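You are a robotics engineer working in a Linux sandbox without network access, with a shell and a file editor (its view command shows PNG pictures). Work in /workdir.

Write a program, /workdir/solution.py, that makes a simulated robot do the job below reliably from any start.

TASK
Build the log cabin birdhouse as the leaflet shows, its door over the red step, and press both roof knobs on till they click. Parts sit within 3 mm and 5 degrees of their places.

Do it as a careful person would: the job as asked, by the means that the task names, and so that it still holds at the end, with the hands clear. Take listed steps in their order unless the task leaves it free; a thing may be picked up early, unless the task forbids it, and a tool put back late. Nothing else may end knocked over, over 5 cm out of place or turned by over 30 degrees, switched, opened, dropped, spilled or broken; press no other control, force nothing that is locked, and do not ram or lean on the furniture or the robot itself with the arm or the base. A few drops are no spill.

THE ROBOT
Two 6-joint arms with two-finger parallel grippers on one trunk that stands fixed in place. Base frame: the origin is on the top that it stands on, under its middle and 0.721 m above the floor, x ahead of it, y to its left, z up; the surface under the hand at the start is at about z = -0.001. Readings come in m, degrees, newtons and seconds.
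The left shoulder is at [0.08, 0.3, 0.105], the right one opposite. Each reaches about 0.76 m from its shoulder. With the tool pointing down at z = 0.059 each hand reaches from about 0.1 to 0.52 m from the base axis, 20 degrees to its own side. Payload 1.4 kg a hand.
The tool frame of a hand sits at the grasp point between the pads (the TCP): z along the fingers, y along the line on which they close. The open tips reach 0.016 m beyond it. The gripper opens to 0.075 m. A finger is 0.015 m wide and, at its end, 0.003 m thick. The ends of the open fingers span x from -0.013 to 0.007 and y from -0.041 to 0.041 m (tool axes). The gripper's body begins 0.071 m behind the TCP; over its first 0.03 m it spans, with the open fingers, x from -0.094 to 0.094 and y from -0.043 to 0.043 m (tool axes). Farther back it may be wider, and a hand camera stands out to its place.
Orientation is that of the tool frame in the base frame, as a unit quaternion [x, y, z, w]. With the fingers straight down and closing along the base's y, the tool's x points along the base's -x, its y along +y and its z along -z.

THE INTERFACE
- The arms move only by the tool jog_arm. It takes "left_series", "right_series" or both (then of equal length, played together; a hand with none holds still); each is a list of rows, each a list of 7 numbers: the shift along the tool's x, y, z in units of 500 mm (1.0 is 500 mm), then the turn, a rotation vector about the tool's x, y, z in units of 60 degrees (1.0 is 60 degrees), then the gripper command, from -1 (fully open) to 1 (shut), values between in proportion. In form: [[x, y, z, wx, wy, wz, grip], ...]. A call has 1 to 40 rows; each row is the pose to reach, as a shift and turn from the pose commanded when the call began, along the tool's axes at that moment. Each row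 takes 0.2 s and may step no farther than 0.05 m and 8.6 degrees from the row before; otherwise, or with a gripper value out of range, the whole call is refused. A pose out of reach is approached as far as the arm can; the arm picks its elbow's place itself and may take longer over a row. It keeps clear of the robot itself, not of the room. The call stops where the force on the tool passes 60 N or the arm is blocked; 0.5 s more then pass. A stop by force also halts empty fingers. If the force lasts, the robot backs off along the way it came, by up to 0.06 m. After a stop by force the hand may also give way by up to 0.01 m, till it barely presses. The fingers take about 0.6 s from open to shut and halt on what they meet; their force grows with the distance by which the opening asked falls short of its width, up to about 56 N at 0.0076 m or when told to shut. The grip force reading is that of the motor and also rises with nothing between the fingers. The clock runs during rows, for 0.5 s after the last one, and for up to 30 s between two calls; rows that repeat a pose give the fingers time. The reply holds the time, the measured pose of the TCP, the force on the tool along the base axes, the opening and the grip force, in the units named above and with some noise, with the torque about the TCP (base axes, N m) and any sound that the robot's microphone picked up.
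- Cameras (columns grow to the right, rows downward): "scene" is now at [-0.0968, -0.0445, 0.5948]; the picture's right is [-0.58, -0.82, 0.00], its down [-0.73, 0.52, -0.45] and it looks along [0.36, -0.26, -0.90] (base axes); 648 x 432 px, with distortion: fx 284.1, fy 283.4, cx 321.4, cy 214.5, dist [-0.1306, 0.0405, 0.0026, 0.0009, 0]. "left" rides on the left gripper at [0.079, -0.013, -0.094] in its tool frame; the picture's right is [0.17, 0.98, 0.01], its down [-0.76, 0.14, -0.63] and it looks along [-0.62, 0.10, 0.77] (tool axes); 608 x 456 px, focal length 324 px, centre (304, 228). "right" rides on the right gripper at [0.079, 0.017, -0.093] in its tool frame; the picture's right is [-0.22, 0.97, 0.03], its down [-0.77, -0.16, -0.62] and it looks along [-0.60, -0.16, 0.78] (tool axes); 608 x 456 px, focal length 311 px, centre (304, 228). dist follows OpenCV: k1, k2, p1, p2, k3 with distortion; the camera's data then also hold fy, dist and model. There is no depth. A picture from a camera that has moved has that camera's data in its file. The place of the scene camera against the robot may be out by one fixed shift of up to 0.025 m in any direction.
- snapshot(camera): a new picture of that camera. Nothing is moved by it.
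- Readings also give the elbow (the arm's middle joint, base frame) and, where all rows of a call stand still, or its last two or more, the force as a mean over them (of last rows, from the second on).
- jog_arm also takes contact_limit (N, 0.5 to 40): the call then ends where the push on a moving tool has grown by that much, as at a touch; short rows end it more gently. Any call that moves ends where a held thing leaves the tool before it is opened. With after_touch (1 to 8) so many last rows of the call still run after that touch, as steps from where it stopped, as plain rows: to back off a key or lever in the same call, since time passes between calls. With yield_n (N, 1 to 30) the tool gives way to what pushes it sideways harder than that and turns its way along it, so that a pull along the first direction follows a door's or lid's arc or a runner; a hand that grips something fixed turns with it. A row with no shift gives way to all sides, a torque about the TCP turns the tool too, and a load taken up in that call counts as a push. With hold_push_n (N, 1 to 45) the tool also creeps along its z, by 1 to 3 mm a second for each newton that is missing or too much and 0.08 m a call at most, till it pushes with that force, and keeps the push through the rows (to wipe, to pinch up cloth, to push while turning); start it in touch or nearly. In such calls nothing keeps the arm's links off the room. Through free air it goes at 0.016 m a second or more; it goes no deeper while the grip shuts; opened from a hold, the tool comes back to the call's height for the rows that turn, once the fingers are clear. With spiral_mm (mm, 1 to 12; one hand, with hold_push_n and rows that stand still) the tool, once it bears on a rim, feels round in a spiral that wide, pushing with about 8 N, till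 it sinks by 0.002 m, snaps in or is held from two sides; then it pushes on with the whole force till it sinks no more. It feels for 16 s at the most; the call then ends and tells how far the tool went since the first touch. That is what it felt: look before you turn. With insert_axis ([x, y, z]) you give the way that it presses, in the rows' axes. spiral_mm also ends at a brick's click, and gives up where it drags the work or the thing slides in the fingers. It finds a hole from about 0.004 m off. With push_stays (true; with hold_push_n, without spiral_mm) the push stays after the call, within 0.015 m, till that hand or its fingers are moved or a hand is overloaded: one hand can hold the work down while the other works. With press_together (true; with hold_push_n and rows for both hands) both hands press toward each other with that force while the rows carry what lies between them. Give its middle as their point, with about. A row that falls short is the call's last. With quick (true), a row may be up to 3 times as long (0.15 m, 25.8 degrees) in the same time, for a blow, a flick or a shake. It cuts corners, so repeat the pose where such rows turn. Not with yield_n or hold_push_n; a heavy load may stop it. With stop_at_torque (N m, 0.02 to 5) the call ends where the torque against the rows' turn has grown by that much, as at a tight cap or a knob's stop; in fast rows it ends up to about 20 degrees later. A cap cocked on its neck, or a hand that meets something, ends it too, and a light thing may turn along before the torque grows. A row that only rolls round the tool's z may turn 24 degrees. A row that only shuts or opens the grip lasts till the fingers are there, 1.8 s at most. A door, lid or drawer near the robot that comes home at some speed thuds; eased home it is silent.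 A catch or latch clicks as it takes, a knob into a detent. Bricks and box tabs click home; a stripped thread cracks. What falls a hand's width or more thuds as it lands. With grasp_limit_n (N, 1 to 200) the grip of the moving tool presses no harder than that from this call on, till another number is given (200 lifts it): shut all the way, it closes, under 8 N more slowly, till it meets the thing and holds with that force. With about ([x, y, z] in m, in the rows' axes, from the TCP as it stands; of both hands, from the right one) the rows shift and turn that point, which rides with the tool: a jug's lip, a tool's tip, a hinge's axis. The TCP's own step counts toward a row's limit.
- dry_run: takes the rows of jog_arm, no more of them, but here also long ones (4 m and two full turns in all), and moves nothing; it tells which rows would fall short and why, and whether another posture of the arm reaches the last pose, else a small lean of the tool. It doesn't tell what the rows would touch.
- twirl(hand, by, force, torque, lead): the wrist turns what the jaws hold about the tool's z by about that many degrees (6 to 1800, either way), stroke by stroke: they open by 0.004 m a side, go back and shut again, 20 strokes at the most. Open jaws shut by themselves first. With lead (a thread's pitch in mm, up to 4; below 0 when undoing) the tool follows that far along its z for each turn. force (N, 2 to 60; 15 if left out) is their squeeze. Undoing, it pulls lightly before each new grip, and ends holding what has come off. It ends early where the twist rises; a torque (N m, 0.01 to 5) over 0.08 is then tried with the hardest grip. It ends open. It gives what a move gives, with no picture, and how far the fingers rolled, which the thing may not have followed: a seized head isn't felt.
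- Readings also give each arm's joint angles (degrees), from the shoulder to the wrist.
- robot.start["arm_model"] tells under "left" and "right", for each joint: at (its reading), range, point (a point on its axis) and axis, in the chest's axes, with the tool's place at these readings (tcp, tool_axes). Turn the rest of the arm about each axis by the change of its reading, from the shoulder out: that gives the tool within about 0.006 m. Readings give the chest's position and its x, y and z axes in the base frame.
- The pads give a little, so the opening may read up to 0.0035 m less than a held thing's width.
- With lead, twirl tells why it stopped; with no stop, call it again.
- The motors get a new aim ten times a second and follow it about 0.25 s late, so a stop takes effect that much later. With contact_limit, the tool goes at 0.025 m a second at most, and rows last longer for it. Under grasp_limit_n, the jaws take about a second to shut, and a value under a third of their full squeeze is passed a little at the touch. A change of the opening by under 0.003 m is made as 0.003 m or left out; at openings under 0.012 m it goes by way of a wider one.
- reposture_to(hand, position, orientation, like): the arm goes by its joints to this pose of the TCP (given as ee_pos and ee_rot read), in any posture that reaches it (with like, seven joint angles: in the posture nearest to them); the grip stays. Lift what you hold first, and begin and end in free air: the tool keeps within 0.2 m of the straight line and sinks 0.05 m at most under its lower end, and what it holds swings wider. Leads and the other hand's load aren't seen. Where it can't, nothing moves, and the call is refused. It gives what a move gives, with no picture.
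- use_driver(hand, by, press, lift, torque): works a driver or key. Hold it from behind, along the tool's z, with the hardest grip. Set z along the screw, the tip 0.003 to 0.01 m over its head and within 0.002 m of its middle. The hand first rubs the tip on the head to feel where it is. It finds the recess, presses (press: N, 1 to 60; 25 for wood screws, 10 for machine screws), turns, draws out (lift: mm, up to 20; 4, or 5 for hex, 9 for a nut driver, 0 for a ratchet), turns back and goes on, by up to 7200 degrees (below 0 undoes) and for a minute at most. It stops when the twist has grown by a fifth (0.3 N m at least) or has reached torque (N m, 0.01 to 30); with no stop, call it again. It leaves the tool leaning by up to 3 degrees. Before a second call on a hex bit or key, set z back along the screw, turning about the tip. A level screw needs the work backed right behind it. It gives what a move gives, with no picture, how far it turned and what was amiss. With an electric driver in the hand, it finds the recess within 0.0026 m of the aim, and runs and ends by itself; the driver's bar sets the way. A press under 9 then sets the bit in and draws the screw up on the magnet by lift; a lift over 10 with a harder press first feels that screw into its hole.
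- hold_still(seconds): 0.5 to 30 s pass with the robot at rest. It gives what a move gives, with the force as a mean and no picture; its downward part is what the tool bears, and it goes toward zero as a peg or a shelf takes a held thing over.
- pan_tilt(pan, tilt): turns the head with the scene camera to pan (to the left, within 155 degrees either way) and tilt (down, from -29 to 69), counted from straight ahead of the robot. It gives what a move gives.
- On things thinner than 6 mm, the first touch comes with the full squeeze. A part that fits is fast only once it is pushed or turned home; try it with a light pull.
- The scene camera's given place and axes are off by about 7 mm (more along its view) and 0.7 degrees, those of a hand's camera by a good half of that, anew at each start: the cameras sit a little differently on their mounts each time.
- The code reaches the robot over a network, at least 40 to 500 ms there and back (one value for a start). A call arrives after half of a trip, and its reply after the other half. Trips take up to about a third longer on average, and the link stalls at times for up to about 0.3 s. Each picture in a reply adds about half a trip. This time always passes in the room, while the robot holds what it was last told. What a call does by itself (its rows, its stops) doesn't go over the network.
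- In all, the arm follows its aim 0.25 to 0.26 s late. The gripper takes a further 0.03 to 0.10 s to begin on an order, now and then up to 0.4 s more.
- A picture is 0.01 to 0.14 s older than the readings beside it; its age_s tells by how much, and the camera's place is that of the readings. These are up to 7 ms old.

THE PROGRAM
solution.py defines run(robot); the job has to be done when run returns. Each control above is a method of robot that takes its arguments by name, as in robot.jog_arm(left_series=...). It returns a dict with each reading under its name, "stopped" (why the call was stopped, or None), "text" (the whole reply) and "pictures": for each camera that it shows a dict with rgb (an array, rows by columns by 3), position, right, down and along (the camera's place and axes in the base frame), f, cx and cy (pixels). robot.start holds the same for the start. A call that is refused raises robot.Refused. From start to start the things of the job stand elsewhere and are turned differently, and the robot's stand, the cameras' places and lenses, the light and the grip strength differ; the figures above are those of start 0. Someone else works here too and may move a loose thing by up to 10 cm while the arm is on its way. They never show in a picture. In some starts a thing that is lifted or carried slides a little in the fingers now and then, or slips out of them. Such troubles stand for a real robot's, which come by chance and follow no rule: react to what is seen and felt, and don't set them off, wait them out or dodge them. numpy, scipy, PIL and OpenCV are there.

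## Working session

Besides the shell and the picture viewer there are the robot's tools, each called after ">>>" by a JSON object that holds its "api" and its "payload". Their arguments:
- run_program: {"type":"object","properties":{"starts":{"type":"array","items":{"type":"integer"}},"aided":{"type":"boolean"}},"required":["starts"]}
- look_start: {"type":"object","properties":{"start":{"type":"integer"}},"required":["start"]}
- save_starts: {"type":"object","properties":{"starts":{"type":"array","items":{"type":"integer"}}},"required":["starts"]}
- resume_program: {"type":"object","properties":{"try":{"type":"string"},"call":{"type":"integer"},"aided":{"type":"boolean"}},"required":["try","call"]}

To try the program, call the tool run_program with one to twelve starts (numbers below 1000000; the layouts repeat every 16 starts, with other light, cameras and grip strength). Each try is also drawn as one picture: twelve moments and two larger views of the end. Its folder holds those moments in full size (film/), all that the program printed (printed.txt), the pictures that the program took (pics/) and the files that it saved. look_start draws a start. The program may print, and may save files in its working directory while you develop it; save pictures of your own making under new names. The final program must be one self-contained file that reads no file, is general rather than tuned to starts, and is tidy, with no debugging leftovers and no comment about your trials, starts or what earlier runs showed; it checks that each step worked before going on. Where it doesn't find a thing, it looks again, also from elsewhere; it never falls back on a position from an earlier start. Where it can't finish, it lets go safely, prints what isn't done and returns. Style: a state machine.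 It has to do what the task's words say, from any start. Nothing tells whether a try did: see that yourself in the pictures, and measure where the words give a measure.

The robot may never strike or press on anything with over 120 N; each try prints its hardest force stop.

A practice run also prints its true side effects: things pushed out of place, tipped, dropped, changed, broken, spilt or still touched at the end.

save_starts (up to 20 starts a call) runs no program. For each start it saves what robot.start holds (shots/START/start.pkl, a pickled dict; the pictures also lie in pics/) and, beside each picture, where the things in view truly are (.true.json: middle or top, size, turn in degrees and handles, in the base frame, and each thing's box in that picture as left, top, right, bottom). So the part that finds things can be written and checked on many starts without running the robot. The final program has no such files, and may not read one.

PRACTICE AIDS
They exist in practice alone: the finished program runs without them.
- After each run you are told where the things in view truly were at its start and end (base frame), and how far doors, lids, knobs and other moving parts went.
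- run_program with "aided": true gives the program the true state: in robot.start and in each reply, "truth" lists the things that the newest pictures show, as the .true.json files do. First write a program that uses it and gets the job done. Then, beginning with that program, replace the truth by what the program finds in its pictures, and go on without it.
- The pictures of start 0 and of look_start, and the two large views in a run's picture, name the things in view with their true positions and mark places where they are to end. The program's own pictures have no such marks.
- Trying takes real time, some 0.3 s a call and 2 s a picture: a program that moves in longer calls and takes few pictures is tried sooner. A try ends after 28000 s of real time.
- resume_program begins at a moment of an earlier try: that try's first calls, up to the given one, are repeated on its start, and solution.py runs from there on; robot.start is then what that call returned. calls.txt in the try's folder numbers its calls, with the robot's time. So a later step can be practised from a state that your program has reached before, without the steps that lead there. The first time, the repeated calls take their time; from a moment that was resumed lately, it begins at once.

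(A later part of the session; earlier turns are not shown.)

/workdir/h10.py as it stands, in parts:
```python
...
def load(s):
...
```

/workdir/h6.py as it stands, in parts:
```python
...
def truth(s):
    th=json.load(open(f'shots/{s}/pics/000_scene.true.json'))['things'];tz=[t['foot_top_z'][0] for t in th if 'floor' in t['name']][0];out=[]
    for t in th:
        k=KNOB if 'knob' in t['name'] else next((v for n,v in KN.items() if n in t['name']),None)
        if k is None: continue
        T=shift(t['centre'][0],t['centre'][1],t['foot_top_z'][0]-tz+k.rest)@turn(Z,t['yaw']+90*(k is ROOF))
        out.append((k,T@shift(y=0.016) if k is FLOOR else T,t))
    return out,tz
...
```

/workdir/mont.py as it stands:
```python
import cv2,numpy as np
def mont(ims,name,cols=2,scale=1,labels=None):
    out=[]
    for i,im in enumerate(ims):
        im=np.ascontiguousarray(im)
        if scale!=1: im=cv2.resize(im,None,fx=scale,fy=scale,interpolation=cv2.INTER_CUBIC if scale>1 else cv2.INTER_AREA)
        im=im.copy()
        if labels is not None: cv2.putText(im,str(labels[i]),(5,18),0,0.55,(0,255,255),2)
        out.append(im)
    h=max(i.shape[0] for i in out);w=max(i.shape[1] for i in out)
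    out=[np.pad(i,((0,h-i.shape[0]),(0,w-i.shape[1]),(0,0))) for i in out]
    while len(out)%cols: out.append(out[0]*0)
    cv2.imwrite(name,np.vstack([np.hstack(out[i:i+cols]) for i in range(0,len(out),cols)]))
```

>>> {"api": "run_program", "payload": {"starts": [101,102,105,107,109,110,111,113,114,115,120,122], "aided": true}}

```text
start 101: the program ran to its end; ended at 1274 s after 886 calls; force stops 0; side effects: none; picture: runs/025_start101/film.png
truly, at the start (base frame, m): birdhouse floor middle [0.357, -0.211, 0.009], turned 89.0 degrees; long log middle [0.448, -0.628, 0.012], turned 11.0 degrees; long log middle [0.442, -0.565, 0.012], turned 7.0 degrees; short log middle [0.408, -0.021, 0.012], turned 6.0 degrees; short log middle [0.397, 0.027, 0.012], turned -3.0 degrees; long log middle [0.428, -0.523, 0.012], turned 12.0 degrees; long log middle [0.419, -0.475, 0.012], turned 19.0 degrees; short log middle [0.394, 0.069, 0.012], turned -3.0 degrees; short log middle [0.396, 0.125, 0.012], turned 6.0 degrees; long log middle [0.395, -0.434, 0.012], turned 20.0 degrees; long log middle [0.388, -0.382, 0.012], turned -166.0 degrees; short log middle [0.402, 0.175, 0.012], turned 7.0 degrees; short log middle [0.406, 0.224, 0.012], turned -177.0 degrees; door gable middle [0.292, 0.062, 0.05], turned -97.0 degrees; plain gable middle [0.223, 0.049, 0.05], turned -99.0 degrees; birdhouse roof middle [0.256, -0.611, 0.039], turned 99.0 degrees
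truly, at the end (base frame, m): birdhouse floor middle [0.357, -0.211, 0.009], turned 89.0 degrees; long log middle [0.296, -0.211, 0.062], turned 89.0 degrees; long log middle [0.387, -0.212, 0.042], turned 89.0 degrees; short log middle [0.341, -0.269, 0.032], turned 0.0 degrees; short log middle [0.342, -0.153, 0.032], turned 0.0 degrees; long log middle [0.297, -0.211, 0.042], turned 89.0 degrees; long log middle [0.386, -0.213, 0.062], turned 89.0 degrees; short log middle [0.343, -0.154, 0.072], turned -1.0 degrees; short log middle [0.341, -0.27, 0.052], turned -1.0 degrees; long log middle [0.296, -0.211, 0.022], turned 89.0 degrees; long log middle [0.386, -0.212, 0.022], turned -91.0 degrees; short log middle [0.34, -0.27, 0.072], turned -1.0 degrees; short log middle [0.343, -0.154, 0.052], turned 179.0 degrees; plain gable middle [0.296, -0.211, 0.12], turned -91.0 degrees; birdhouse roof middle [0.341, -0.212, 0.117], turned 89.0 degrees; roof knob middle [0.296, -0.211, 0.167], turned -153.0 degrees
seat: the short log doesn't go in
carry: the short log can't be set down as it is held
seat: the short log doesn't go in
carry: the short log can't be set down as it is held
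The birdhouse is built and both knobs have clicked.
final 16 worst door gable [-1.5, -1.0, 0.5] 
placed 17 pictures 156 real 1890 cpu 160 sim 1272.0

start 102: the program ran to its end; ended at 877 s after 710 calls; force stops 0; side effects: none; picture: runs/025_start102/film.png
truly, at the start (base frame, m): birdhouse floor middle [0.272, -0.216, 0.011], turned 105.0 degrees; long log middle [0.384, -0.647, 0.014], turned -8.0 degrees; long log middle [0.395, -0.595, 0.014], turned -2.0 degrees; short log middle [0.358, -0.046, 0.014], turned 6.0 degrees; short log middle [0.355, 0.006, 0.014], turned 179.0 degrees; long log middle [0.384, -0.555, 0.014], turned -3.0 degrees; long log middle [0.396, -0.519, 0.014], turned -5.0 degrees; short log middle [0.372, 0.062, 0.014], turned 12.0 degrees; short log middle [0.355, 0.12, 0.014], turned 2.0 degrees; long log middle [0.405, -0.471, 0.014], turned 1.0 degrees; long log middle [0.378, -0.427, 0.014], turned 3.0 degrees; short log middle [0.354, 0.158, 0.014], turned 5.0 degrees; short log middle [0.334, 0.196, 0.014], turned 0.0 degrees; door gable middle [0.176, 0.009, 0.052], turned -92.0 degrees; plain gable middle [0.25, 0.026, 0.052], turned -86.0 degrees; birdhouse roof middle [0.151, -0.547, 0.04], turned 12.0 degrees
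truly, at the end (base frame, m): birdhouse floor middle [0.273, -0.216, 0.011], turned 105.0 degrees; long log middle [0.214, -0.232, 0.063], turned 105.0 degrees; short log middle [0.272, -0.275, 0.034], turned 15.0 degrees; short log middle [0.243, -0.163, 0.034], turned -165.0 degrees; long log middle [0.214, -0.23, 0.044], turned 105.0 degrees; short log middle [0.272, -0.275, 0.054], turned 15.0 degrees; short log middle [0.242, -0.163, 0.054], turned 15.0 degrees; long log middle [0.214, -0.231, 0.024], turned 105.0 degrees; long log middle [0.301, -0.208, 0.024], turned 105.0 degrees; short log middle [0.243, -0.164, 0.073], turned 15.0 degrees; short log middle [0.273, -0.276, 0.073], turned 15.0 degrees; plain gable middle [0.215, -0.232, 0.121], turned -75.0 degrees; birdhouse roof middle [0.258, -0.221, 0.119], turned 104.0 degrees; roof knob middle [0.215, -0.232, 0.169], turned 3.0 degrees; roof knob middle [0.302, -0.209, 0.169], turned -79.0 degrees; roof tray middle [0.305, -0.531, 0.004], turned 88.0 degrees
The birdhouse is built and both knobs have clicked.
final 17 worst long log 4 [1.7, -0.4, 0.5] 
placed 17 pictures 123 real 1377 cpu 109 sim 875.2

start 105: the program ran to its end; ended at 1191 s after 928 calls; force stops 0; side effects: none; picture: runs/025_start105/film.png
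truly, at the start (base frame, m): birdhouse floor middle [0.282, -0.273, 0.011], turned -91.0 degrees; long log middle [0.278, -0.715, 0.014], turned 2.0 degrees; long log middle [0.288, -0.653, 0.014], turned -14.0 degrees; short log middle [0.378, -0.117, 0.014], turned -3.0 degrees; short log middle [0.37, -0.074, 0.014], turned 3.0 degrees; long log middle [0.295, -0.614, 0.014], turned -10.0 degrees; long log middle [0.301, -0.575, 0.014], turned -5.0 degrees; short log middle [0.39, -0.028, 0.014], turned -3.0 degrees; short log middle [0.367, 0.03, 0.014], turned -14.0 degrees; long log middle [0.304, -0.526, 0.014], turned -4.0 degrees; long log middle [0.286, -0.466, 0.014], turned -6.0 degrees; short log middle [0.377, 0.073, 0.014], turned -11.0 degrees; short log middle [0.379, 0.132, 0.014], turned -10.0 degrees; door gable middle [0.181, -0.028, 0.052], turned -87.0 degrees; plain gable middle [0.259, -0.048, 0.052], turned 99.0 degrees; birdhouse roof middle [0.072, -0.59, 0.04], turned -19.0 degrees
truly, at the end (base frame, m): birdhouse floor middle [0.282, -0.273, 0.011], turned -91.0 degrees; long log middle [0.253, -0.273, 0.063], turned 89.0 degrees; long log middle [0.254, -0.273, 0.044], turned 89.0 degrees; short log middle [0.3, -0.215, 0.034], turned -1.0 degrees; short log middle [0.297, -0.331, 0.053], turned -1.0 degrees; short log middle [0.297, -0.331, 0.034], turned -1.0 degrees; short log middle [0.3, -0.215, 0.053], turned -1.0 degrees; long log middle [0.253, -0.273, 0.024], turned 89.0 degrees; short log middle [0.299, -0.216, 0.073], turned 179.0 degrees; short log middle [0.296, -0.332, 0.073], turned 179.0 degrees; door gable middle [0.253, -0.273, 0.121], turned -92.0 degrees; birdhouse roof middle [0.297, -0.273, 0.119],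 turned 89.0 degrees; roof knob middle [0.343, -0.275, 0.168], turned -91.0 degrees; roof knob middle [0.253, -0.273, 0.168], turned -165.0 degrees; roof tray middle [0.207, -0.591, 0.004], turned 86.0 degrees; birdhouse leaflet middle [-0.194, -0.331, 0.13], turned 81.0 degrees
carry: the long log has shifted in the hand
carry: the long log has shifted in the hand
seat: the long log doesn't go in
seat: the long log doesn't go in
seat: the long log doesn't go in
seat: the long log has shifted in the hand
seat: the long log has shifted in the hand
carry: the long log has shifted in the hand
The birdhouse is built and both knobs have clicked.
final 17 worst short log 6 [0.7, -1.0, -0.5] 
placed 17 pictures 173 real 1987 cpu 178 sim 1189.3

start 107: the program ran to its end; ended at 869 s after 726 calls; force stops 1, the hardest at 60 N; side effects: none; picture: runs/025_start107/film.png
truly, at the start (base frame, m): birdhouse floor middle [0.376, -0.276, 0.011], turned 93.0 degrees; long log middle [0.414, -0.703, 0.014], turned 1.0 degrees; long log middle [0.4, -0.653, 0.014], turned -2.0 degrees; short log middle [0.436, -0.074, 0.014], turned -9.0 degrees; short log middle [0.407, -0.018, 0.014], turned 8.0 degrees; long log middle [0.397, -0.607, 0.014], turned 2.0 degrees; long log middle [0.409, -0.557, 0.014], turned 1.0 degrees; short log middle [0.434, 0.024, 0.014], turned 3.0 degrees; short log middle [0.419, 0.07, 0.014], turned 6.0 degrees; long log middle [0.413, -0.517, 0.014], turned -4.0 degrees; long log middle [0.394, -0.457, 0.014], turned 10.0 degrees; short log middle [0.426, 0.111, 0.014], turned 9.0 degrees; short log middle [0.437, 0.166, 0.014], turned -5.0 degrees; door gable middle [0.243, -0.015, 0.052], turned -98.0 degrees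; plain gable middle [0.286, -0.016, 0.052], turned 81.0 degrees; birdhouse roof middle [0.188, -0.612, 0.041], turned 176.0 degrees
truly, at the end (base frame, m): birdhouse floor middle [0.376, -0.276, 0.011], turned 93.0 degrees; long log middle [0.315, -0.279, 0.044], turned 92.0 degrees; short log middle [0.362, -0.335, 0.034], turned 3.0 degrees; short log middle [0.357, -0.219, 0.034], turned 3.0 degrees; long log middle [0.315, -0.279, 0.024], turned 93.0 degrees; short log middle [0.363, -0.335, 0.054], turned 3.0 degrees; short log middle [0.358, -0.219, 0.054], turned 3.0 degrees; long log middle [0.315, -0.28, 0.064], turned 92.0 degrees; short log middle [0.362, -0.336, 0.074], turned 3.0 degrees; short log middle [0.359, -0.22, 0.074], turned 3.0 degrees; plain gable middle [0.316, -0.28, 0.122], turned 92.0 degrees; birdhouse roof middle [0.36, -0.278, 0.119], turned -88.0 degrees; roof knob middle [0.316, -0.28, 0.169], turned 138.0 degrees; roof knob middle [0.406, -0.276, 0.169], turned 26.0 degrees; roof tray middle [0.318, -0.585, 0.005], turned 92.0 degrees
press: stopped in row 11 (right hand): the force on the tool passed its limit at 60 N (the readings are from after the stop); the commanded pose is now the measured one
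The birdhouse is built and both knobs have clicked.
final 17 worst short log 6 [-1.2, -2.0, 0.5] 
placed 17 pictures 125 real 1362 cpu 122 sim 868.0

start 109: the program ran to its end; ended at 884 s after 682 calls; force stops 0; side effects: none; picture: runs/025_start109/film.png
truly, at the start (base frame, m): birdhouse floor middle [0.398, -0.323, 0.009], turned -12.0 degrees; long log middle [0.271, -0.775, 0.012], turned -13.0 degrees; long log middle [0.275, -0.738, 0.012], turned -13.0 degrees; short log middle [0.483, -0.179, 0.012], turned -2.0 degrees; short log middle [0.482, -0.125, 0.012], turned -8.0 degrees; long log middle [0.303, -0.689, 0.012], turned 158.0 degrees; long log middle [0.314, -0.643, 0.012], turned 160.0 degrees; short log middle [0.47, -0.083, 0.012], turned -9.0 degrees; short log middle [0.5, -0.036, 0.012], turned -4.0 degrees; long log middle [0.324, -0.602, 0.012], turned -25.0 degrees; long log middle [0.332, -0.551, 0.012], turned -33.0 degrees; short log middle [0.502, 0.028, 0.012], turned 159.0 degrees; short log middle [0.522, 0.075, 0.012], turned -11.0 degrees; door gable middle [0.361, -0.069, 0.05], turned -105.0 degrees; plain gable middle [0.286, -0.072, 0.05], turned -98.0 degrees; birdhouse roof middle [0.054, -0.628, 0.039], turned -25.0 degrees
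truly, at the end (base frame, m): birdhouse floor middle [0.398, -0.323, 0.009], turned -12.0 degrees; short log middle [0.344, -0.296, 0.032], turned 79.0 degrees; short log middle [0.458, -0.319, 0.032], turned 79.0 degrees; long log middle [0.41, -0.263, 0.042], turned 169.0 degrees; long log middle [0.392, -0.351, 0.042], turned 169.0 degrees; short log middle [0.344, -0.296, 0.052], turned 78.0 degrees; short log middle [0.458, -0.319, 0.052], turned 78.0 degrees; long log middle [0.41, -0.263, 0.022], turned -11.0 degrees; long log middle [0.393, -0.352, 0.022], turned -12.0 degrees; short log middle [0.344, -0.296, 0.072], turned 78.0 degrees; short log middle [0.457, -0.32, 0.072], turned 78.0 degrees; door gable middle [0.392, -0.352, 0.12], turned 168.0 degrees; plain gable middle [0.41, -0.264, 0.12], turned 168.0 degrees; birdhouse roof middle [0.4, -0.308, 0.117], turned -12.0 degrees; roof knob middle [0.41, -0.265, 0.167], turned -169.0 degrees; roof knob middle [0.392, -0.352, 0.167], turned 44.0 degrees
The birdhouse is built and both knobs have clicked.
final 16 worst knob 2 [-0.3, -1.8, 0.5] 
placed 17 pictures 116 real 1372 cpu 126 sim 881.9

start 110: the program ran to its end; ended at 1493 s after 875 calls; force stops 0; side effects: none; picture: runs/025_start110/film.png
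truly, at the start (base frame, m): birdhouse floor middle [0.329, -0.191, 0.004], turned 115.0 degrees; long log middle [0.542, -0.583, 0.007], turned 19.0 degrees; long log middle [0.521, -0.537, 0.007], turned 18.0 degrees; short log middle [0.407, 0.005, 0.007], turned 18.0 degrees; short log middle [0.391, 0.036, 0.007], turned 18.0 degrees; long log middle [0.506, -0.491, 0.007], turned -153.0 degrees; long log middle [0.49, -0.444, 0.007], turned 17.0 degrees; short log middle [0.37, 0.094, 0.007], turned 19.0 degrees; short log middle [0.363, 0.131, 0.007], turned 14.0 degrees; long log middle [0.479, -0.407, 0.007], turned 15.0 degrees; long log middle [0.449, -0.359, 0.007], turned 23.0 degrees; short log middle [0.322, 0.175, 0.007], turned 19.0 degrees; short log middle [0.337, 0.216, 0.007], turned 16.0 degrees; door gable middle [0.194, 0.013, 0.045], turned 102.0 degrees; plain gable middle [0.261, 0.038, 0.045], turned -75.0 degrees; birdhouse roof middle [0.324, -0.51, 0.036], turned -67.0 degrees
truly, at the end (base frame, m): birdhouse floor middle [0.329, -0.191, 0.004], turned 115.0 degrees; long log middle [0.274, -0.217, 0.056], turned -65.0 degrees; short log middle [0.339, -0.25, 0.027], turned 25.0 degrees; short log middle [0.289, -0.145, 0.066], turned 25.0 degrees; long log middle [0.274, -0.217, 0.037], turned 116.0 degrees; long log middle [0.355, -0.178, 0.037], turned -64.0 degrees; short log middle [0.288, -0.146, 0.027], turned 26.0 degrees; short log middle [0.34, -0.25, 0.046], turned 26.0 degrees; long log middle [0.354, -0.178, 0.017], turned -65.0 degrees; long log middle [0.273, -0.217, 0.017], turned -65.0 degrees; short log middle [0.29, -0.145, 0.046], turned 26.0 degrees; short log middle [0.339, -0.25, 0.066], turned 25.0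 degrees; plain gable middle [0.273, -0.217, 0.114], turned 115.0 degrees; birdhouse roof middle [0.313, -0.198, 0.112], turned -65.0 degrees; roof knob middle [0.355, -0.179, 0.161], turned 141.0 degrees; roof knob middle [0.273, -0.217, 0.161], turned 1.0 degrees
grasp: there is no room to take the short log that way
The birdhouse is built and both knobs have clicked.
final 17 worst short log 2 [0.1, 2.1, 0.5] 
placed 17 pictures 156 real 2105 cpu 239 sim 1490.4

start 111: the program ran to its end; ended at 994 s after 614 calls; force stops 0; side effects: none; picture: runs/025_start111/film.png
truly, at the start (base frame, m): birdhouse floor middle [0.272, -0.334, 0.004], turned 74.0 degrees; long log middle [0.214, -0.766, 0.007], turned -14.0 degrees; long log middle [0.229, -0.723, 0.007], turned 163.0 degrees; short log middle [0.361, -0.154, 0.007], turned -11.0 degrees; short log middle [0.363, -0.116, 0.007], turned -14.0 degrees; long log middle [0.233, -0.665, 0.007], turned -6.0 degrees; long log middle [0.257, -0.616, 0.007], turned 178.0 degrees; short log middle [0.368, -0.077, 0.007], turned -11.0 degrees; short log middle [0.391, -0.017, 0.007], turned -13.0 degrees; long log middle [0.254, -0.573, 0.007], turned -2.0 degrees; long log middle [0.263, -0.511, 0.007], turned -13.0 degrees; short log middle [0.397, 0.026, 0.007], turned -14.0 degrees; short log middle [0.409, 0.074, 0.007], turned 169.0 degrees; door gable middle [0.254, -0.05, 0.045], turned -99.0 degrees; plain gable middle [0.178, -0.048, 0.045], turned -101.0 degrees; birdhouse roof middle [0.001, -0.536, 0.034], turned 150.0 degrees
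truly, at the end (base frame, m): birdhouse floor middle [0.271, -0.334, 0.004], turned 74.0 degrees; long log middle [0.213, -0.317, 0.057], turned 73.0 degrees; long log middle [0.212, -0.317, 0.017], turned -106.0 degrees; short log middle [0.239, -0.385, 0.027], turned -16.0 degrees; short log middle [0.272, -0.274, 0.027], turned -16.0 degrees; long log middle [0.212, -0.317, 0.037], turned -107.0 degrees; short log middle [0.239, -0.386, 0.047], turned -16.0 degrees; short log middle [0.272, -0.274, 0.047], turned -16.0 degrees; short log middle [0.239, -0.386, 0.067], turned -16.0 degrees; short log middle [0.273, -0.275, 0.067], turned -17.0 degrees; plain gable middle [0.213, -0.318, 0.115], turned -107.0 degrees; birdhouse roof middle [0.256, -0.33, 0.112], turned -106.0 degrees; roof knob middle [0.3, -0.343, 0.162], turned 97.0 degrees; roof knob middle [0.213, -0.318, 0.162], turned -75.0 degrees; roof tray middle [0.162, -0.62, -0.002], turned 77.0 degrees
The birdhouse is built and both knobs have clicked.
final 17 worst short log 6 [-0.7, -1.7, 0.5] 
placed 17 pictures 113 real 1456 cpu 104 sim 991.0

start 113: the program ran to its end; ended at 822 s after 650 calls; force stops 0; side effects: none; picture: runs/025_start113/film.png
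truly, at the start (base frame, m): birdhouse floor middle [0.19, -0.484, 0.004], turned 130.0 degrees; long log middle [-0.084, -0.809, 0.006], turned -44.0 degrees; long log middle [-0.061, -0.776, 0.006], turned -46.0 degrees; short log middle [0.327, -0.346, 0.006], turned -35.0 degrees; short log middle [0.361, -0.309, 0.006], turned -47.0 degrees; long log middle [-0.037, -0.736, 0.006], turned -39.0 degrees; long log middle [-0.014, -0.678, 0.006], turned -32.0 degrees; short log middle [0.385, -0.244, 0.006], turned -48.0 degrees; short log middle [0.425, -0.225, 0.006], turned -43.0 degrees; long log middle [0.027, -0.659, 0.006], turned 146.0 degrees; long log middle [0.054, -0.613, 0.006], turned -32.0 degrees; short log middle [0.448, -0.19, 0.006], turned -48.0 degrees; short log middle [0.484, -0.141, 0.006], turned -38.0 degrees; door gable middle [0.262, -0.192, 0.045], turned -148.0 degrees; plain gable middle [0.215, -0.157, 0.045], turned -134.0 degrees; birdhouse roof middle [-0.2, -0.599, 0.036], turned 157.0 degrees
truly, at the end (base frame, m): birdhouse floor middle [0.19, -0.484, 0.004], turned 130.0 degrees; short log middle [0.139, -0.451, 0.026], turned -140.0 degrees; long log middle [0.143, -0.524, 0.036], turned -50.0 degrees; long log middle [0.142, -0.524, 0.017], turned 130.0 degrees; birdhouse roof middle [0.177, -0.495, 0.112], turned 130.0 degrees; roof knob middle [0.212, -0.466, 0.161], turned 12.0 degrees; roof knob middle [0.143, -0.524, 0.161], turned -163.0 degrees; gable tray middle [0.347, -0.189, -0.003], turned 48.0 degrees; roof tray middle [-0.091, -0.662, -0.003], turned 53.0 degrees
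The birdhouse is built and both knobs have clicked.
final 15 worst short log 2 [0.1, 1.9, -0.5] 
placed 17 pictures 109 real 1319 cpu 101 sim 820.8

start 114: the program ran to its end; ended at 879 s after 702 calls; force stops 0; side effects: none; picture: runs/025_start114/film.png
truly, at the start (base frame, m): birdhouse floor middle [0.359, -0.253, 0.01], turned 97.0 degrees; long log middle [0.328, -0.7, 0.013], turned -173.0 degrees; long log middle [0.312, -0.652, 0.013], turned -2.0 degrees; short log middle [0.396, -0.081, 0.013], turned -14.0 degrees; short log middle [0.397, -0.04, 0.013], turned -9.0 degrees; long log middle [0.315, -0.605, 0.013], turned 5.0 degrees; long log middle [0.33, -0.554, 0.013], turned -1.0 degrees; short log middle [0.41, 0.005, 0.013], turned -14.0 degrees; short log middle [0.393, 0.054, 0.013], turned -8.0 degrees; long log middle [0.312, -0.508, 0.013], turned 176.0 degrees; long log middle [0.323, -0.452, 0.013], turned -10.0 degrees; short log middle [0.414, 0.105, 0.013], turned 5.0 degrees; short log middle [0.425, 0.143, 0.013], turned 1.0 degrees; door gable middle [0.267, -0.013, 0.051], turned -93.0 degrees; plain gable middle [0.204, -0.003, 0.051], turned -86.0 degrees; birdhouse roof middle [0.058, -0.623, 0.039], turned 172.0 degrees
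truly, at the end (base frame, m): birdhouse floor middle [0.359, -0.253, 0.01], turned 97.0 degrees; long log middle [0.299, -0.26, 0.062], turned 96.0 degrees; long log middle [0.299, -0.26, 0.043], turned 96.0 degrees; short log middle [0.35, -0.313, 0.033], turned 6.0 degrees; short log middle [0.337, -0.197, 0.033], turned 7.0 degrees; short log middle [0.35, -0.312, 0.053], turned 7.0 degrees; short log middle [0.337, -0.197, 0.053], turned 7.0 degrees; long log middle [0.299, -0.261, 0.023], turned -83.0 degrees; short log middle [0.351, -0.313, 0.072], turned 6.0 degrees; short log middle [0.338, -0.198, 0.072], turned 6.0 degrees; plain gable middle [0.3, -0.261, 0.12], turned -84.0 degrees; birdhouse roof middle [0.344, -0.256, 0.118], turned -84.0 degrees; roof knob middle [0.3, -0.261, 0.167], turned -116.0 degrees; roof knob middle [0.39, -0.251, 0.167], turned 154.0 degrees; roof tray middle [0.238, -0.576, 0.003], turned 89.0 degrees; birdhouse leaflet middle [-0.15, -0.28, 0.13], turned 70.0 degrees
The birdhouse is built and both knobs have clicked.
final 17 worst door gable [-1.8, -2.0, -0.5] 
placed 17 pictures 117 real 1437 cpu 116 sim 877.9

start 115: the program ran to its end; ended at 849 s after 693 calls; force stops 0; side effects: none; picture: runs/025_start115/film.png
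truly, at the start (base frame, m): birdhouse floor middle [0.334, -0.283, 0.012], turned 83.0 degrees; long log middle [0.355, -0.756, 0.015], turned -8.0 degrees; long log middle [0.359, -0.704, 0.015], turned -3.0 degrees; short log middle [0.433, -0.134, 0.015], turned -7.0 degrees; short log middle [0.437, -0.072, 0.015], turned -3.0 degrees; long log middle [0.373, -0.638, 0.015], turned -13.0 degrees; long log middle [0.373, -0.602, 0.015], turned 168.0 degrees; short log middle [0.448, -0.021, 0.015], turned 3.0 degrees; short log middle [0.444, 0.021, 0.015], turned -1.0 degrees; short log middle [0.428, 0.07, 0.015], turned 8.0 degrees; short log middle [0.426, 0.133, 0.015], turned -1.0 degrees; door gable middle [0.322, -0.062, 0.053], turned -107.0 degrees; plain gable middle [0.242, -0.059, 0.053], turned -89.0 degrees; birdhouse roof middle [0.173, -0.679, 0.042], turned 81.0 degrees; roof knob middle [0.295, 0.116, 0.015], turned -5.0 degrees; roof knob middle [0.276, -0.092, 0.015], turned -159.0 degrees
truly, at the end (base frame, m): birdhouse floor middle [0.335, -0.283, 0.012], turned 83.0 degrees; long log middle [0.274, -0.275, 0.065], turned 82.0 degrees; short log middle [0.311, -0.338, 0.035], turned -7.0 degrees; short log middle [0.311, -0.338, 0.055], turned -8.0 degrees; long log middle [0.274, -0.275, 0.045], turned 82.0 degrees; short log middle [0.326, -0.223, 0.035], turned -7.0 degrees; short log middle [0.326, -0.223, 0.055], turned -8.0 degrees; long log middle [0.274, -0.275, 0.025], turned 83.0 degrees; short log middle [0.31, -0.339, 0.075], turned -8.0 degrees; short log middle [0.327, -0.224, 0.075], turned -8.0 degrees; plain gable middle [0.274, -0.275, 0.122], turned -98.0 degrees; birdhouse roof middle [0.318, -0.281, 0.12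], turned 82.0 degrees; roof knob middle [0.363, -0.287, 0.17], turned -67.0 degrees; roof knob middle [0.274, -0.275, 0.17], turned 148.0 degrees; roof tray middle [0.287, -0.609, 0.006], turned 79.0 degrees; birdhouse leaflet middle [-0.14, -0.302, 0.132], turned 85.0 degrees
The birdhouse is built and both knobs have clicked.
final 17 worst short log 5 [-0.6, 2.0, 0.5] 
placed 17 pictures 122 real 1322 cpu 116 sim 847.7

start 120: the program ran to its end; ended at 1152 s after 782 calls; force stops 0; side effects: none; picture: runs/025_start120/film.png
truly, at the start (base frame, m): birdhouse floor middle [0.259, -0.23, 0.007], turned 97.0 degrees; long log middle [0.423, -0.656, 0.009], turned -156.0 degrees; long log middle [0.404, -0.616, 0.009], turned 24.0 degrees; short log middle [0.332, -0.032, 0.009], turned 0.0 degrees; short log middle [0.3, 0.004, 0.009], turned 180.0 degrees; long log middle [0.39, -0.57, 0.009], turned 14.0 degrees; long log middle [0.38, -0.527, 0.009], turned 12.0 degrees; short log middle [0.323, 0.059, 0.009], turned 1.0 degrees; short log middle [0.313, 0.098, 0.009], turned 7.0 degrees; long log middle [0.369, -0.469, 0.009], turned -166.0 degrees; long log middle [0.347, -0.426, 0.009], turned 6.0 degrees; short log middle [0.291, 0.147, 0.009], turned 5.0 degrees; short log middle [0.284, 0.185, 0.009], turned 4.0 degrees; door gable middle [0.123, -0.003, 0.048], turned -82.0 degrees; plain gable middle [0.2, -0.004, 0.048], turned -79.0 degrees; birdhouse roof middle [0.119, -0.613, 0.036], turned 151.0 degrees
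truly, at the end (base frame, m): birdhouse floor middle [0.259, -0.23, 0.007], turned 97.0 degrees; long log middle [0.198, -0.238, 0.059], turned 97.0 degrees; short log middle [0.25, -0.29, 0.029], turned 7.0 degrees; short log middle [0.25, -0.289, 0.069], turned -173.0 degrees; long log middle [0.198, -0.238, 0.039], turned 97.0 degrees; short log middle [0.236, -0.175, 0.029], turned 7.0 degrees; short log middle [0.235, -0.175, 0.049], turned 7.0 degrees; long log middle [0.199, -0.237, 0.02], turned -83.0 degrees; short log middle [0.25, -0.29, 0.049], turned -173.0 degrees; short log middle [0.236, -0.174, 0.069], turned -173.0 degrees; plain gable middle [0.199, -0.237, 0.117], turned -84.0 degrees; birdhouse roof middle [0.243, -0.232, 0.115], turned -83.0 degrees; roof knob middle [0.288, -0.226, 0.164], turned -12.0 degrees; roof knob middle [0.199, -0.237, 0.164], turned 173.0 degrees; roof tray middle [0.301, -0.565, 0.0], turned 106.0 degrees
The birdhouse is built and both knobs have clicked.
final 13 worst short log 4 [-0.5, 1.1, -0.5] 
placed 17 pictures 141 real 1671 cpu 114 sim 1149.2

start 122: the program ran to its end; ended at 925 s after 682 calls; force stops 0; side effects: none; picture: runs/025_start122/film.png
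truly, at the start (base frame, m): birdhouse floor middle [0.257, -0.248, 0.011], turned -13.0 degrees; long log middle [0.311, -0.688, 0.014], turned -175.0 degrees; long log middle [0.314, -0.63, 0.014], turned 8.0 degrees; short log middle [0.376, -0.071, 0.014], turned -4.0 degrees; short log middle [0.374, -0.024, 0.014], turned 6.0 degrees; long log middle [0.319, -0.589, 0.014], turned 5.0 degrees; long log middle [0.299, -0.541, 0.014], turned -5.0 degrees; short log middle [0.38, 0.025, 0.014], turned -169.0 degrees; short log middle [0.378, 0.083, 0.014], turned -2.0 degrees; long log middle [0.296, -0.501, 0.014], turned -3.0 degrees; long log middle [0.314, -0.452, 0.014], turned -172.0 degrees; short log middle [0.367, 0.123, 0.014], turned 2.0 degrees; short log middle [0.355, 0.177, 0.014], turned 1.0 degrees; door gable middle [0.158, 0.021, 0.052], turned 90.0 degrees; plain gable middle [0.227, 0.018, 0.052], turned 78.0 degrees; birdhouse roof middle [0.075, -0.571, 0.041], turned 28.0 degrees
truly, at the end (base frame, m): birdhouse floor middle [0.257, -0.249, 0.011], turned -13.0 degrees; long log middle [0.27, -0.189, 0.044], turned -13.0 degrees; long log middle [0.251, -0.277, 0.044], turned -12.0 degrees; long log middle [0.25, -0.277, 0.024], turned -13.0 degrees; long log middle [0.27, -0.189, 0.024], turned 167.0 degrees; short log middle [0.204, -0.22, 0.074], turned -102.0 degrees; short log middle [0.317, -0.246, 0.074], turned -102.0 degrees; birdhouse roof middle [0.26, -0.232, 0.119], turned -12.0 degrees; roof knob middle [0.25, -0.276, 0.169], turned 61.0 degrees; roof knob middle [0.269, -0.188, 0.169], turned 46.0 degrees; roof tray middle [0.225, -0.572, 0.005], turned 94.0 degrees
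grasp: stopped in row 6 (right hand): the held thing left the tool; the commanded pose is now the measured one
The birdhouse is built and both knobs have clicked.
final 17 worst plain gable [-2.0, 1.1, 0.5] 
placed 17 pictures 118 real 1471 cpu 127 sim 922.9
```

```bash
cd /workdir; n=$(grep -n SETBACK runs/025_start105/dbg.txt | head -1 | cut -d: -f1); sed -n "$((n-16)),$((n+6))p" runs/025_start105/dbg.txt | sed 's/  */ /g' | cut -c1-150; grep -nE "SETBACK|== (choose|put_back|find)|plan |SEEN" runs/025_start105/dbg.txt | awk -F: -v n=$n '$1>n' | sed 's/  */ /g' | cut -c1-110 | head -44
```

```text
 fit 14 long log@285,-466 n=236 sc=0.66 m=0.31 [-1.6 3.7 -0.5 -0.7 0.6 -0.1] sd [1.3 1.2 1.4 0.7 0.5 0.4]
 fit 14 long log@285,-466 n=194 sc=0.82 m=0.70 [20.8 3.3 1.6 1.1 -0.8 -0.3] sd [12.1 9.1 1.7 1.2 1.1 5. ]
 rivals [('long log', 82, 70), ('short log', 75, 28)]
 fit 14 long log@295,-614 n=203 sc=0.82 m=0.60 [1.3 0.1 0.8 0.5 0.3 0.1] sd [1.5 1.2 1.3 0.7 0.4 0.4]
 fit 14 long log@288,-653 n=122 sc=0.81 m=0.65 [-0.1 0.2 0.4 0.5 -0.1 -0.1] sd [0.7 0.7 0.9 0.7 0.3 0.3]
 fit 14 long log@300,-574 n=166 sc=0.81 m=0.57 [ 0.3 -0.6 0.4 0.2 -0.1 0.1] sd [0.5 0.6 0.7 0.6 0.3 0.2]
 fit 14 long log@303,-525 n=133 sc=0.83 m=0.67 [ 0.1 0.1 0.2 0. 0.1 -0. ] sd [0.5 0.5 0.7 0.6 0.3 0.2]
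== grasp long log 1 t=90 call 49
 settle [0.2 0.6 0.2] [ 0.2 0.6 0.3 -0.4 0.4 0.3]
 settle [-2.2 -1.9 -0.7] [-0. 0.1 0.5 -0.6 -0.6 0. ]
 settle [-0.7 -0.3 -1.7] [ 0. -0.6 0.1 -0.1 -0.2 0.2]
 at pick [ 0.7 -0.3 1.7 0.2 0.1 0.1]
 width 0.0199
== carry long log 1 t=99 call 57
 fit 15 long log@275,-292 n=134 sc=0.59 m=0.15 [ 3. 0. -0.9 -0.7 -2.8 -0.7] sd [2. 0.5 2.1 1.5 1.8 0.6]
 fit 15 long log@275,-292 n=149 sc=0.57 m=0.17 [-10. -0.6 4.9 1.2 1.2 -0.2] sd [6.3 0.7 5.1 3.4 9.2 1.2]
!! SETBACK the long log has shifted in the hand
== recover long log 1 t=104 call 60
== carry long log 1 t=106 call 61
 fit 16 long log@277,-291 n=139 sc=0.56 m=0.15 [ 5.2 0.2 -12.7 -1. -15.4 -1. ] sd [6.5 0.7 5.3 3.4 9.3 1.2]
 fit 16 long log@277,-291 n=127 sc=0.57 m=0.21 [-21.8 -0.3 13.4 3.3 8. -0.6] sd [ 8.8 0.8 7. 4.5 12.9 1.5]
!! SETBACK the long log has shifted in the hand
== recover long log 1 t=108 call 64
113:!! SETBACK the long log has shifted in the hand
115:== put_back long log 1 t=110 call 65
132:== choose long log 1 t=123 call 74
133: plan right long log@303,-525 1.66 0 [13.6 0. 9.3] 0 Plan tool 0 att 0 False
159: SEEN [ 0.1 -0.3 0.2 0.1 0.3 0.7]
171:== choose long log 2 t=153 call 100
172: plan right long log@295,-613 0.92 0 [13.6 0. 9.3] 0 Plan tool 1 att 0 False
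205: SEEN [0.5 0.4 0.5 0.5 0.3 0.6]
218:== choose short log 1 t=191 call 132
219: plan right short log@373,-115 0.24 0 [2. 0. 9.3] 0 Plan tool 0 att 0 False
257: SEEN [ 0.5 -0.7 0.8 0.5 -0.7 0.7]
271:== choose short log 2 t=225 call 163
272: plan right short log@383,-26 0.22 180 [2. 0. 9.3] 0 Plan tool 0 att 0 False
306: SEEN [0.3 0.3 0.9 0.3 0.5 0.7]
320:== choose long log 3 t=255 call 189
321: plan right long log@287,-652 1.44 0 [13.6 0. 9.3] 0 Plan tool 1 att 0 False
355: SEEN [ 0.2 -0.2 -0.3 0.2 -0.2 0.2]
369:== choose long log 4 t=288 call 216
370: plan right long log@300,-574 0.92 0 [13.6 0. 9.3] 0 Plan tool 0 att 0 False
404: SEEN [ 1. 0.2 -0.5 1. -0.1 0.6]
420:== choose short log 3 t=325 call 246
421: plan right short log@361,30 0.38 0 [2. 0. 9.3] 0 Plan tool 1 att 0 False
460: SEEN [ 0.1 -0.7 0.6 0.1 -0.6 0.1]
475:== choose short log 4 t=362 call 278
476: plan right short log@364,-72 0.52 180 [1.4 0. 9.6] 4 Plan tool 4 att 0 False
511: SEEN [0.1 0. 0.7 0.1 0.1 0.5]
526:== choose long log 5 t=396 call 308
527: plan right long log@278,-714 1.29 180 [13.6 0. 9.3] 0 Plan tool 1 att 0 False
558: SEEN [ 0.1 0. -0.5 0.1 -0.3 -0.1]
574:== choose long log 6 t=429 call 336
669:== choose long log 6 t=543 call 398
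670: plan right long log@199,-460 1.29 0 [13.6 0. 9.3] 0 Plan tool 0 att 0 False
707: SEEN [-0.8 1.6 5.2 -0.8 2.1 5.8]
730: SEEN [ 0.6 -2.2 5.7 0.6 -2. 5.8]
749: SEEN [0.7 0. 5.9 0.7 0. 5.7]
750:!! SETBACK the long log doesn't go in
779: SEEN [ 0.3 0.4 5. 0.2 -0.8 6.3]
799: SEEN [-0.5 1.1 5. -0.5 0.9 5.7]
817: SEEN [ 0.3 -0.8 6.4 0.3 -0.8 7.4]
818:!! SETBACK the long log doesn't go in
820:== put_back long log 6 t=640 call 480
826:== choose long log 6 t=653 call 488
827: plan right long log@197,-459 1.23 0 [13.6 0. 9.3] 0 Plan tool 1 att 0 False
865: SEEN [1.9 0.9 4.7 1.9 0.7 6.2]
```

```bash
cd /workdir && cat tv.py; sed -n '116,131p;660,707p' runs/025_start105/dbg.txt | grep -v settle | sed 's/  */ /g; s/ sd .*//' | cut -c1-130
```

```text
# tv.py run nos... [s=scale] [c=x0,y0,x1,y1] [raw] [g=gamma]: overlay of traced fits
import sys,pickle,cv2,numpy as np
from mont import *
P,T=pickle.load(open(f'runs/{sys.argv[1]}/trace.pkl','rb'));o=dict(a.split('=') for a in sys.argv[2:] if '=' in a);s=float(o.get('s',1));ims=[];nos=[int(a) for a in sys.argv[2:] if a.lstrip('-').isdigit()]
for n in nos:
    im=cv2.resize(cv2.imdecode(P[n]['png'],1),None,fx=s,fy=s,interpolation=cv2.INTER_CUBIC);im=(255*(im/255.)**float(o.get('g',1))).astype(np.uint8)
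    for k,t in enumerate([t for t in T if t['no']==n%len(P) and 'raw' not in sys.argv and o.get('only','') in t['name']]):
        for p,w in zip((t['px']+.5)*s-.5,t['w']): cv2.circle(im,(int(p[0]*16),int(p[1]*16)),12,(0,0,255) if w<.4 else [(0,255,0),(255,255,0),(255,0,255),(0,255,255)][k%4],-1,cv2.LINE_AA,4)
    if 'c' in o: x0,y0,x1,y1=(np.array(o['c'].split(','),float)*s).astype(int);im=im[y0:y1,x0:x1]
    ims.append(im)
mont(ims,'v/t.png',int(o.get('n',2)),1,nos)
== carry long log 1 t=110 call 65
 fit 17 long log@247,-465 n=131 sc=0.56 m=0.12 [ 0.4 -0.3 3.2 -1. 1.6 -0.1]
 fit 17 long log@247,-465 n=154 sc=0.53 m=0.15 [-16.8 -0.8 7.9 2.6 3.3 -0.1]
 fit 17 long log@295,-614 n=230 sc=0.82 m=0.67 [ 0.9 0.8 0.6 0.5 -0. -0.1]
 fit 17 long log@288,-653 n=140 sc=0.82 m=0.62 [-0.4 0.1 0.1 0.5 -0.1 -0.1]
 fit 17 long log@300,-574 n=163 sc=0.83 m=0.66 [ 0.2 -0.2 -0.1 0.2 -0.1 0.1]
 fit 17 long log@303,-525 n=127 sc=0.85 m=0.67 [ 0.1 -0.2 0.4 -0.2 0.1 -0. ]
== set_down long log 1 t=115 call 68
 fit 18 long log@295,-614 n=217 sc=0.82 m=0.61 [-0.6 -0.8 0.1 0.3 -0.1 0.1]
 fit 18 long log@288,-652 n=129 sc=0.82 m=0.67 [-0.3 0.1 0.1 0.4 0. 0. ]
 fit 18 long log@300,-574 n=162 sc=0.82 m=0.66 [ 0.5 -0.6 0.4 0.1 -0.1 0.1]
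 fit 18 long log@303,-525 n=128 sc=0.84 m=0.67 [ 0.2 -0.1 0.2 0. 0.1 -0. ]
 fit 18 long log@265,-467 n=184 sc=0.48 m=0.16 [ 4.1 -0.8 2.8 -0.5 -0.4 -0.2]
 forget long log@265,-467
 fit 82 roof@69,-590 n=212 sc=0.85 m=0.79 [-0.8 0. -0.4 -0. 0.1 -0.1]
 sightings long log [(44, 199, -461)]
 sightings short log []
 hint [ 199.4 -461.1 16.5]
 MOVING [ 1.3 -0.5 0.1]
 fit 83 roof@69,-591 n=210 sc=0.85 m=0.80 [-0.3 -0.7 -0.1 -0. 0.1 0.1]
 sightings long log [(47, 199, -460)]
 sightings short log []
 FOUND long log@199,-460 0.47 z 6.8 lean 0
== choose long log 6 t=543 call 398
 plan right long log@199,-460 1.29 0 [13.6 0. 9.3] 0 Plan tool 0 att 0 False
== approach long log 6 t=543 call 398
 fit 84 long log@199,-460 n=221 sc=0.74 m=0.43 [ 1.4 0.3 1.7 -0.3 -0.7 -0.2]
 fit 84 long log@199,-460 n=220 sc=0.73 m=0.42 [ 1.6 0.3 2.1 -0.3 -0.9 -0.3]
 rivals [('long log', 74, 43), ('short log', 68, 25)]
== grasp long log 6 t=551 call 402
 at pick [ 0. 0.2 -1.7 -0.1 -0. -0. ]
 width 0.0202
== carry long log 6 t=560 call 409
 fit 85 long log@311,-292 n=130 sc=0.64 m=0.37 [ 0.2 -0.4 1. 0.5 -0.3 -0.1]
 fit 85 floor@293,-273 n=704 sc=0.79 m=0.72 [-1. -0.2 -0.3 0.1 0.1 0.2]
 fit 85 floor@293,-273 n=113 sc=0.82 m=0.62 [-0.9 -0.3 -0.5 0.1 -0.2 0.2]
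 fit 85 short log@295,-215 n=56 sc=0.84 m=0.67 [-0.1 0.2 -0.1 0. -0.1 -0. ]
 fit 85 short log@292,-331 n=131 sc=0.83 m=0.69 [ 0.3 -0. -0.2 0. 0. 0.1]
== seat long log 6 t=565 call 412
 before look [-0.3 -0.6 11.6 -0.3 -0.5 11.7]
 fit 86 long log@338,-273 n=132 sc=0.61 m=0.39 [-1.4 -0. -2. 1.2 1.3 -0.2]
 fit 86 floor@293,-272 n=447 sc=0.77 m=0.59 [-0. 0.3 0.2 -0. -0.1 0. ]
 fit 86 floor@293,-272 n=39 sc=0.75 m=0.50 [ 0.3 0.4 0. 0. -0. 0.1]
 fit 86 short log@295,-215 n=64 sc=0.81 m=0.60 [-0.2 0.9 0. -0. -0.1 -0.1]
 fit 86 short log@292,-330 n=77 sc=0.83 m=0.79 [ 0.2 -0.1 -0.1 -0. 0.5 0.1]
 after look [-1.3 -0.7 10.9 -1.4 -1. 8.5]
 hover [-0.4 0.1 8.1 -0.4 0.2 8.7] [ 0. -1.3 -0.9]
 pressed -3 [0.8 2.4 4.9 0.8 2.8 5.4] [0.7 1.2 8.9]
 fit 87 long log@341,-274 n=132 sc=0.63 m=0.37 [-0.2 0.1 -0.2 1.1 0.3 -0.2]
 fit 87 floor@293,-272 n=515 sc=0.77 m=0.56 [ 1.5 0.3 -0.5 -0.2 0. -0.3]
 fit 87 floor@293,-273 n=54 sc=0.79 m=0.55 [-1.8 0.1 0.4 0. 0.3 -0.1]
 fit 87 short log@295,-214 n=63 sc=0.80 m=0.63 [-0.3 -0.7 -1.6 -0.1 0.1 0. ]
 fit 87 short log@292,-331 n=103 sc=0.84 m=0.76 [ 0.2 -1.1 0.4 -0. 0.5 -0.2]
 SEEN [-0.8 1.6 5.2 -0.8 2.1 5.8]
```

```bash
cd /workdir && python tv.py 025_start105 14 15 18 84 s=1.3 c=100,0,520,260 only=long && python - <<'E'
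import pickle
T=pickle.load(open('runs/025_start105/truth.pkl','rb'))
for c,n,tr in T:
    if n in (13,14,15,16,17,18,84,85,86):
        th=tr['things'] if isinstance(tr,dict) else tr
        print(n,[(t['centre'],t['yaw'],{k:v for k,v in t.items() if k in('tilt','lean','size')}) for t in th if 'long log' in t['name'] and t['centre'][1]>-.49 and (n<80 or t['centre'][2]>.07 or t['centre'][1]<-.4)])
E
```

```text
13 [([0.286, -0.466, 0.014], -6.0, {'size': [0.17, 0.02, 0.02], 'tilt': 0})]
14 [([0.249, -0.47, 0.014], -6.0, {'size': [0.17, 0.02, 0.02], 'tilt': 0})]
15 [([0.276, -0.359, 0.063], 88.0, {'size': [0.17, 0.02, 0.02], 'tilt': 46})]
16 [([0.278, -0.358, 0.063], 88.0, {'size': [0.17, 0.02, 0.02], 'tilt': 46})]
17 [([0.183, -0.459, 0.054], -6.0, {'size': [0.17, 0.02, 0.02], 'tilt': 47})]
18 [([0.201, -0.461, 0.014], -6.0, {'size': [0.17, 0.02, 0.02], 'tilt': 44})]
84 [([0.201, -0.461, 0.014], -6.0, {'size': [0.17, 0.02, 0.02], 'tilt': 44})]
85 [([0.315, -0.293, 0.101], 88.0, {'size': [0.17, 0.02, 0.02], 'tilt': 44})]
86 [([0.342, -0.273, 0.073], 89.0, {'size': [0.17, 0.02, 0.02], 'tilt': 44})]
```

View /workdir/v/t.png

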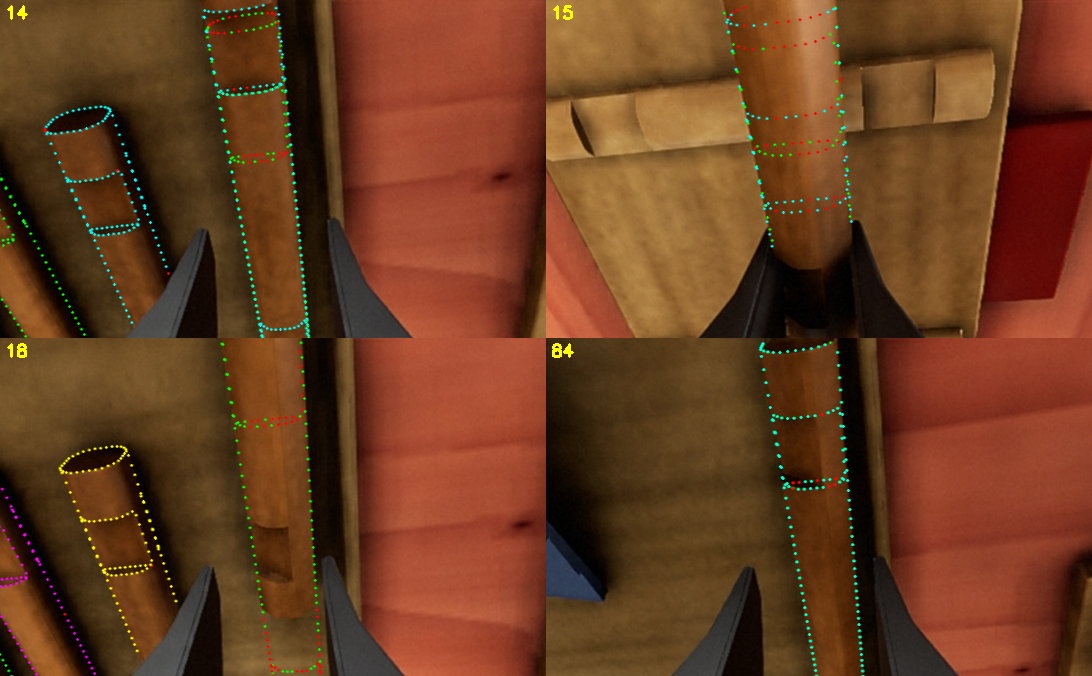

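```bash
cd /workdir && f=runs/025_start101/dbg.txt; n=$(grep -n SETBACK $f | head -1 | cut -d: -f1); grep -nE "SETBACK|== (choose|put_back|find)|plan |SEEN|pressed|after look|hover|width" $f | awk -F: -v n=$n '$1>n-95' | sed 's/  */ /g' | cut -c1-100 | head -50
```

```text
290: SEEN [-0.4 0.2 0.4 -0.4 0. 0.6]
304:== choose short log 2 t=274 call 162
305: plan right short log@387,21 2.74 0 [28.4 0. 9.6] 4 Plan tool 4 att 0 False
317: width 0.0192
331: after look [-0.3 1.6 11.3 -0.3 1.3 11.2]
336: hover [0. 0.2 8. 0. 0.2 8.1] [ 1. -0.2 -1.6]
337: pressed -3 [-0.7 -1.6 4.7 -0.7 -1.8 4.4] [1.3 0.3 6.4]
343: SEEN [-1. -0.6 4.9 -1. -0.8 4.4]
350: after look [-1.1 -0.4 12.1 -1.1 -0. 12. ]
355: hover [0.7 0.5 8.4 0.7 0.8 8.3] [ 0.1 0.5 -1. ]
356: pressed -3 [-0.2 -0.4 4.2 -0.2 -0.3 3.5] [1.9 0.5 5.2]
362: SEEN [-0.4 0. 4.2 -0.4 0.1 3.2]
369: after look [ 0.3 -0.3 10.8 0.3 0. 10.3]
375: hover [0.7 0. 8.8 0.7 0.1 8.8] [-0.8 -1.5 -0.9]
376: pressed -3 [-0.5 -0.4 3.8 -0.5 -0.5 3.2] [1. 0.4 4.7]
382: SEEN [-0.6 -0.3 3.7 -0.6 -0.6 2.7]
383:!! SETBACK the short log doesn't go in
386:!! SETBACK the short log can't be set down as it is held
388:== put_back short log 2 t=334 call 208
402:== choose short log 2 t=348 call 219
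403: plan right short log@385,21 2.74 0 [28.4 0. 9.6] 4 Plan tool 4 att 0 False
414: width 0.0192
428: after look [-0.8 0.3 11.9 -0.8 0.3 12. ]
430: hover [-0.3 -0.3 7.8 -0.3 -0.1 7.9] [-0.5 -1. 1.2]
431: pressed -3 [-0.6 -0.8 4.3 -0.6 -0.7 3.8] [1.8 0.1 5.7]
437: SEEN [-1. -0.5 3.9 -1. -0.6 3.3]
444: after look [ 0.6 0.6 11.8 0.6 0.6 11.8]
447: hover [1. 0.6 8.5 1. 0.5 8.3] [-0.4 0.4 0.8]
448: pressed -3 [-1. -0.6 4.1 -1. -0.5 3.4] [0.6 0.6 5.6]
454: SEEN [-0.9 -0.4 4.3 -0.9 -0.6 3.3]
461: after look [ 0.8 0.2 11.6 0.8 0.3 11.5]
466: hover [0.8 0.2 7.8 0.8 0.2 7.9] [ 2.5 1.4 -0.5]
467: pressed -3 [0. 0.2 4.9 0. 0.7 4.4] [3.1 0.3 6.8]
473: SEEN [0.3 1. 5. 0.3 1.6 4.3]
474:!! SETBACK the short log doesn't go in
477:!! SETBACK the short log can't be set down as it is held
479:== put_back short log 2 t=398 call 258
491:== choose short log 2 t=409 call 266
492: plan right short log@384,21 2.74 0 [28.4 0. 9.6] 4 Plan tool 4 att 0 False
503: width 0.0192
518: after look [ 1.5 1.7 11.5 1.5 1.6 11.6]
521: hover [-0.3 0.2 8.6 -0.3 0. 8.6] [-1.7 0.6 -2.1]
522: pressed -3 [-1.9 -2.3 5.5 -1.9 -2.3 4.4] [1.7 0.7 6.5]
528: SEEN [-1.8 -1.6 5.3 -1.8 -1.6 4.3]
535: after look [ 0.4 -0.3 11.3 0.4 0.1 11.1]
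538: hover [1. 0.9 7.8 1. 0.8 8. ] [-0.3 0.6 0.6]
539: pressed -3 [-0.7 -1.1 3.4 -0.7 -1. 2.8] [2.8 0.4 6.1]
545: SEEN [-0.4 -0.7 2.9 -0.4 -0.6 2.3]
559:== choose long log 3 t=453 call 301
560: plan right long log@426,-571 0.85 180 [13.6 0. 9.3] 0 Plan tool 1 att 0 False
```

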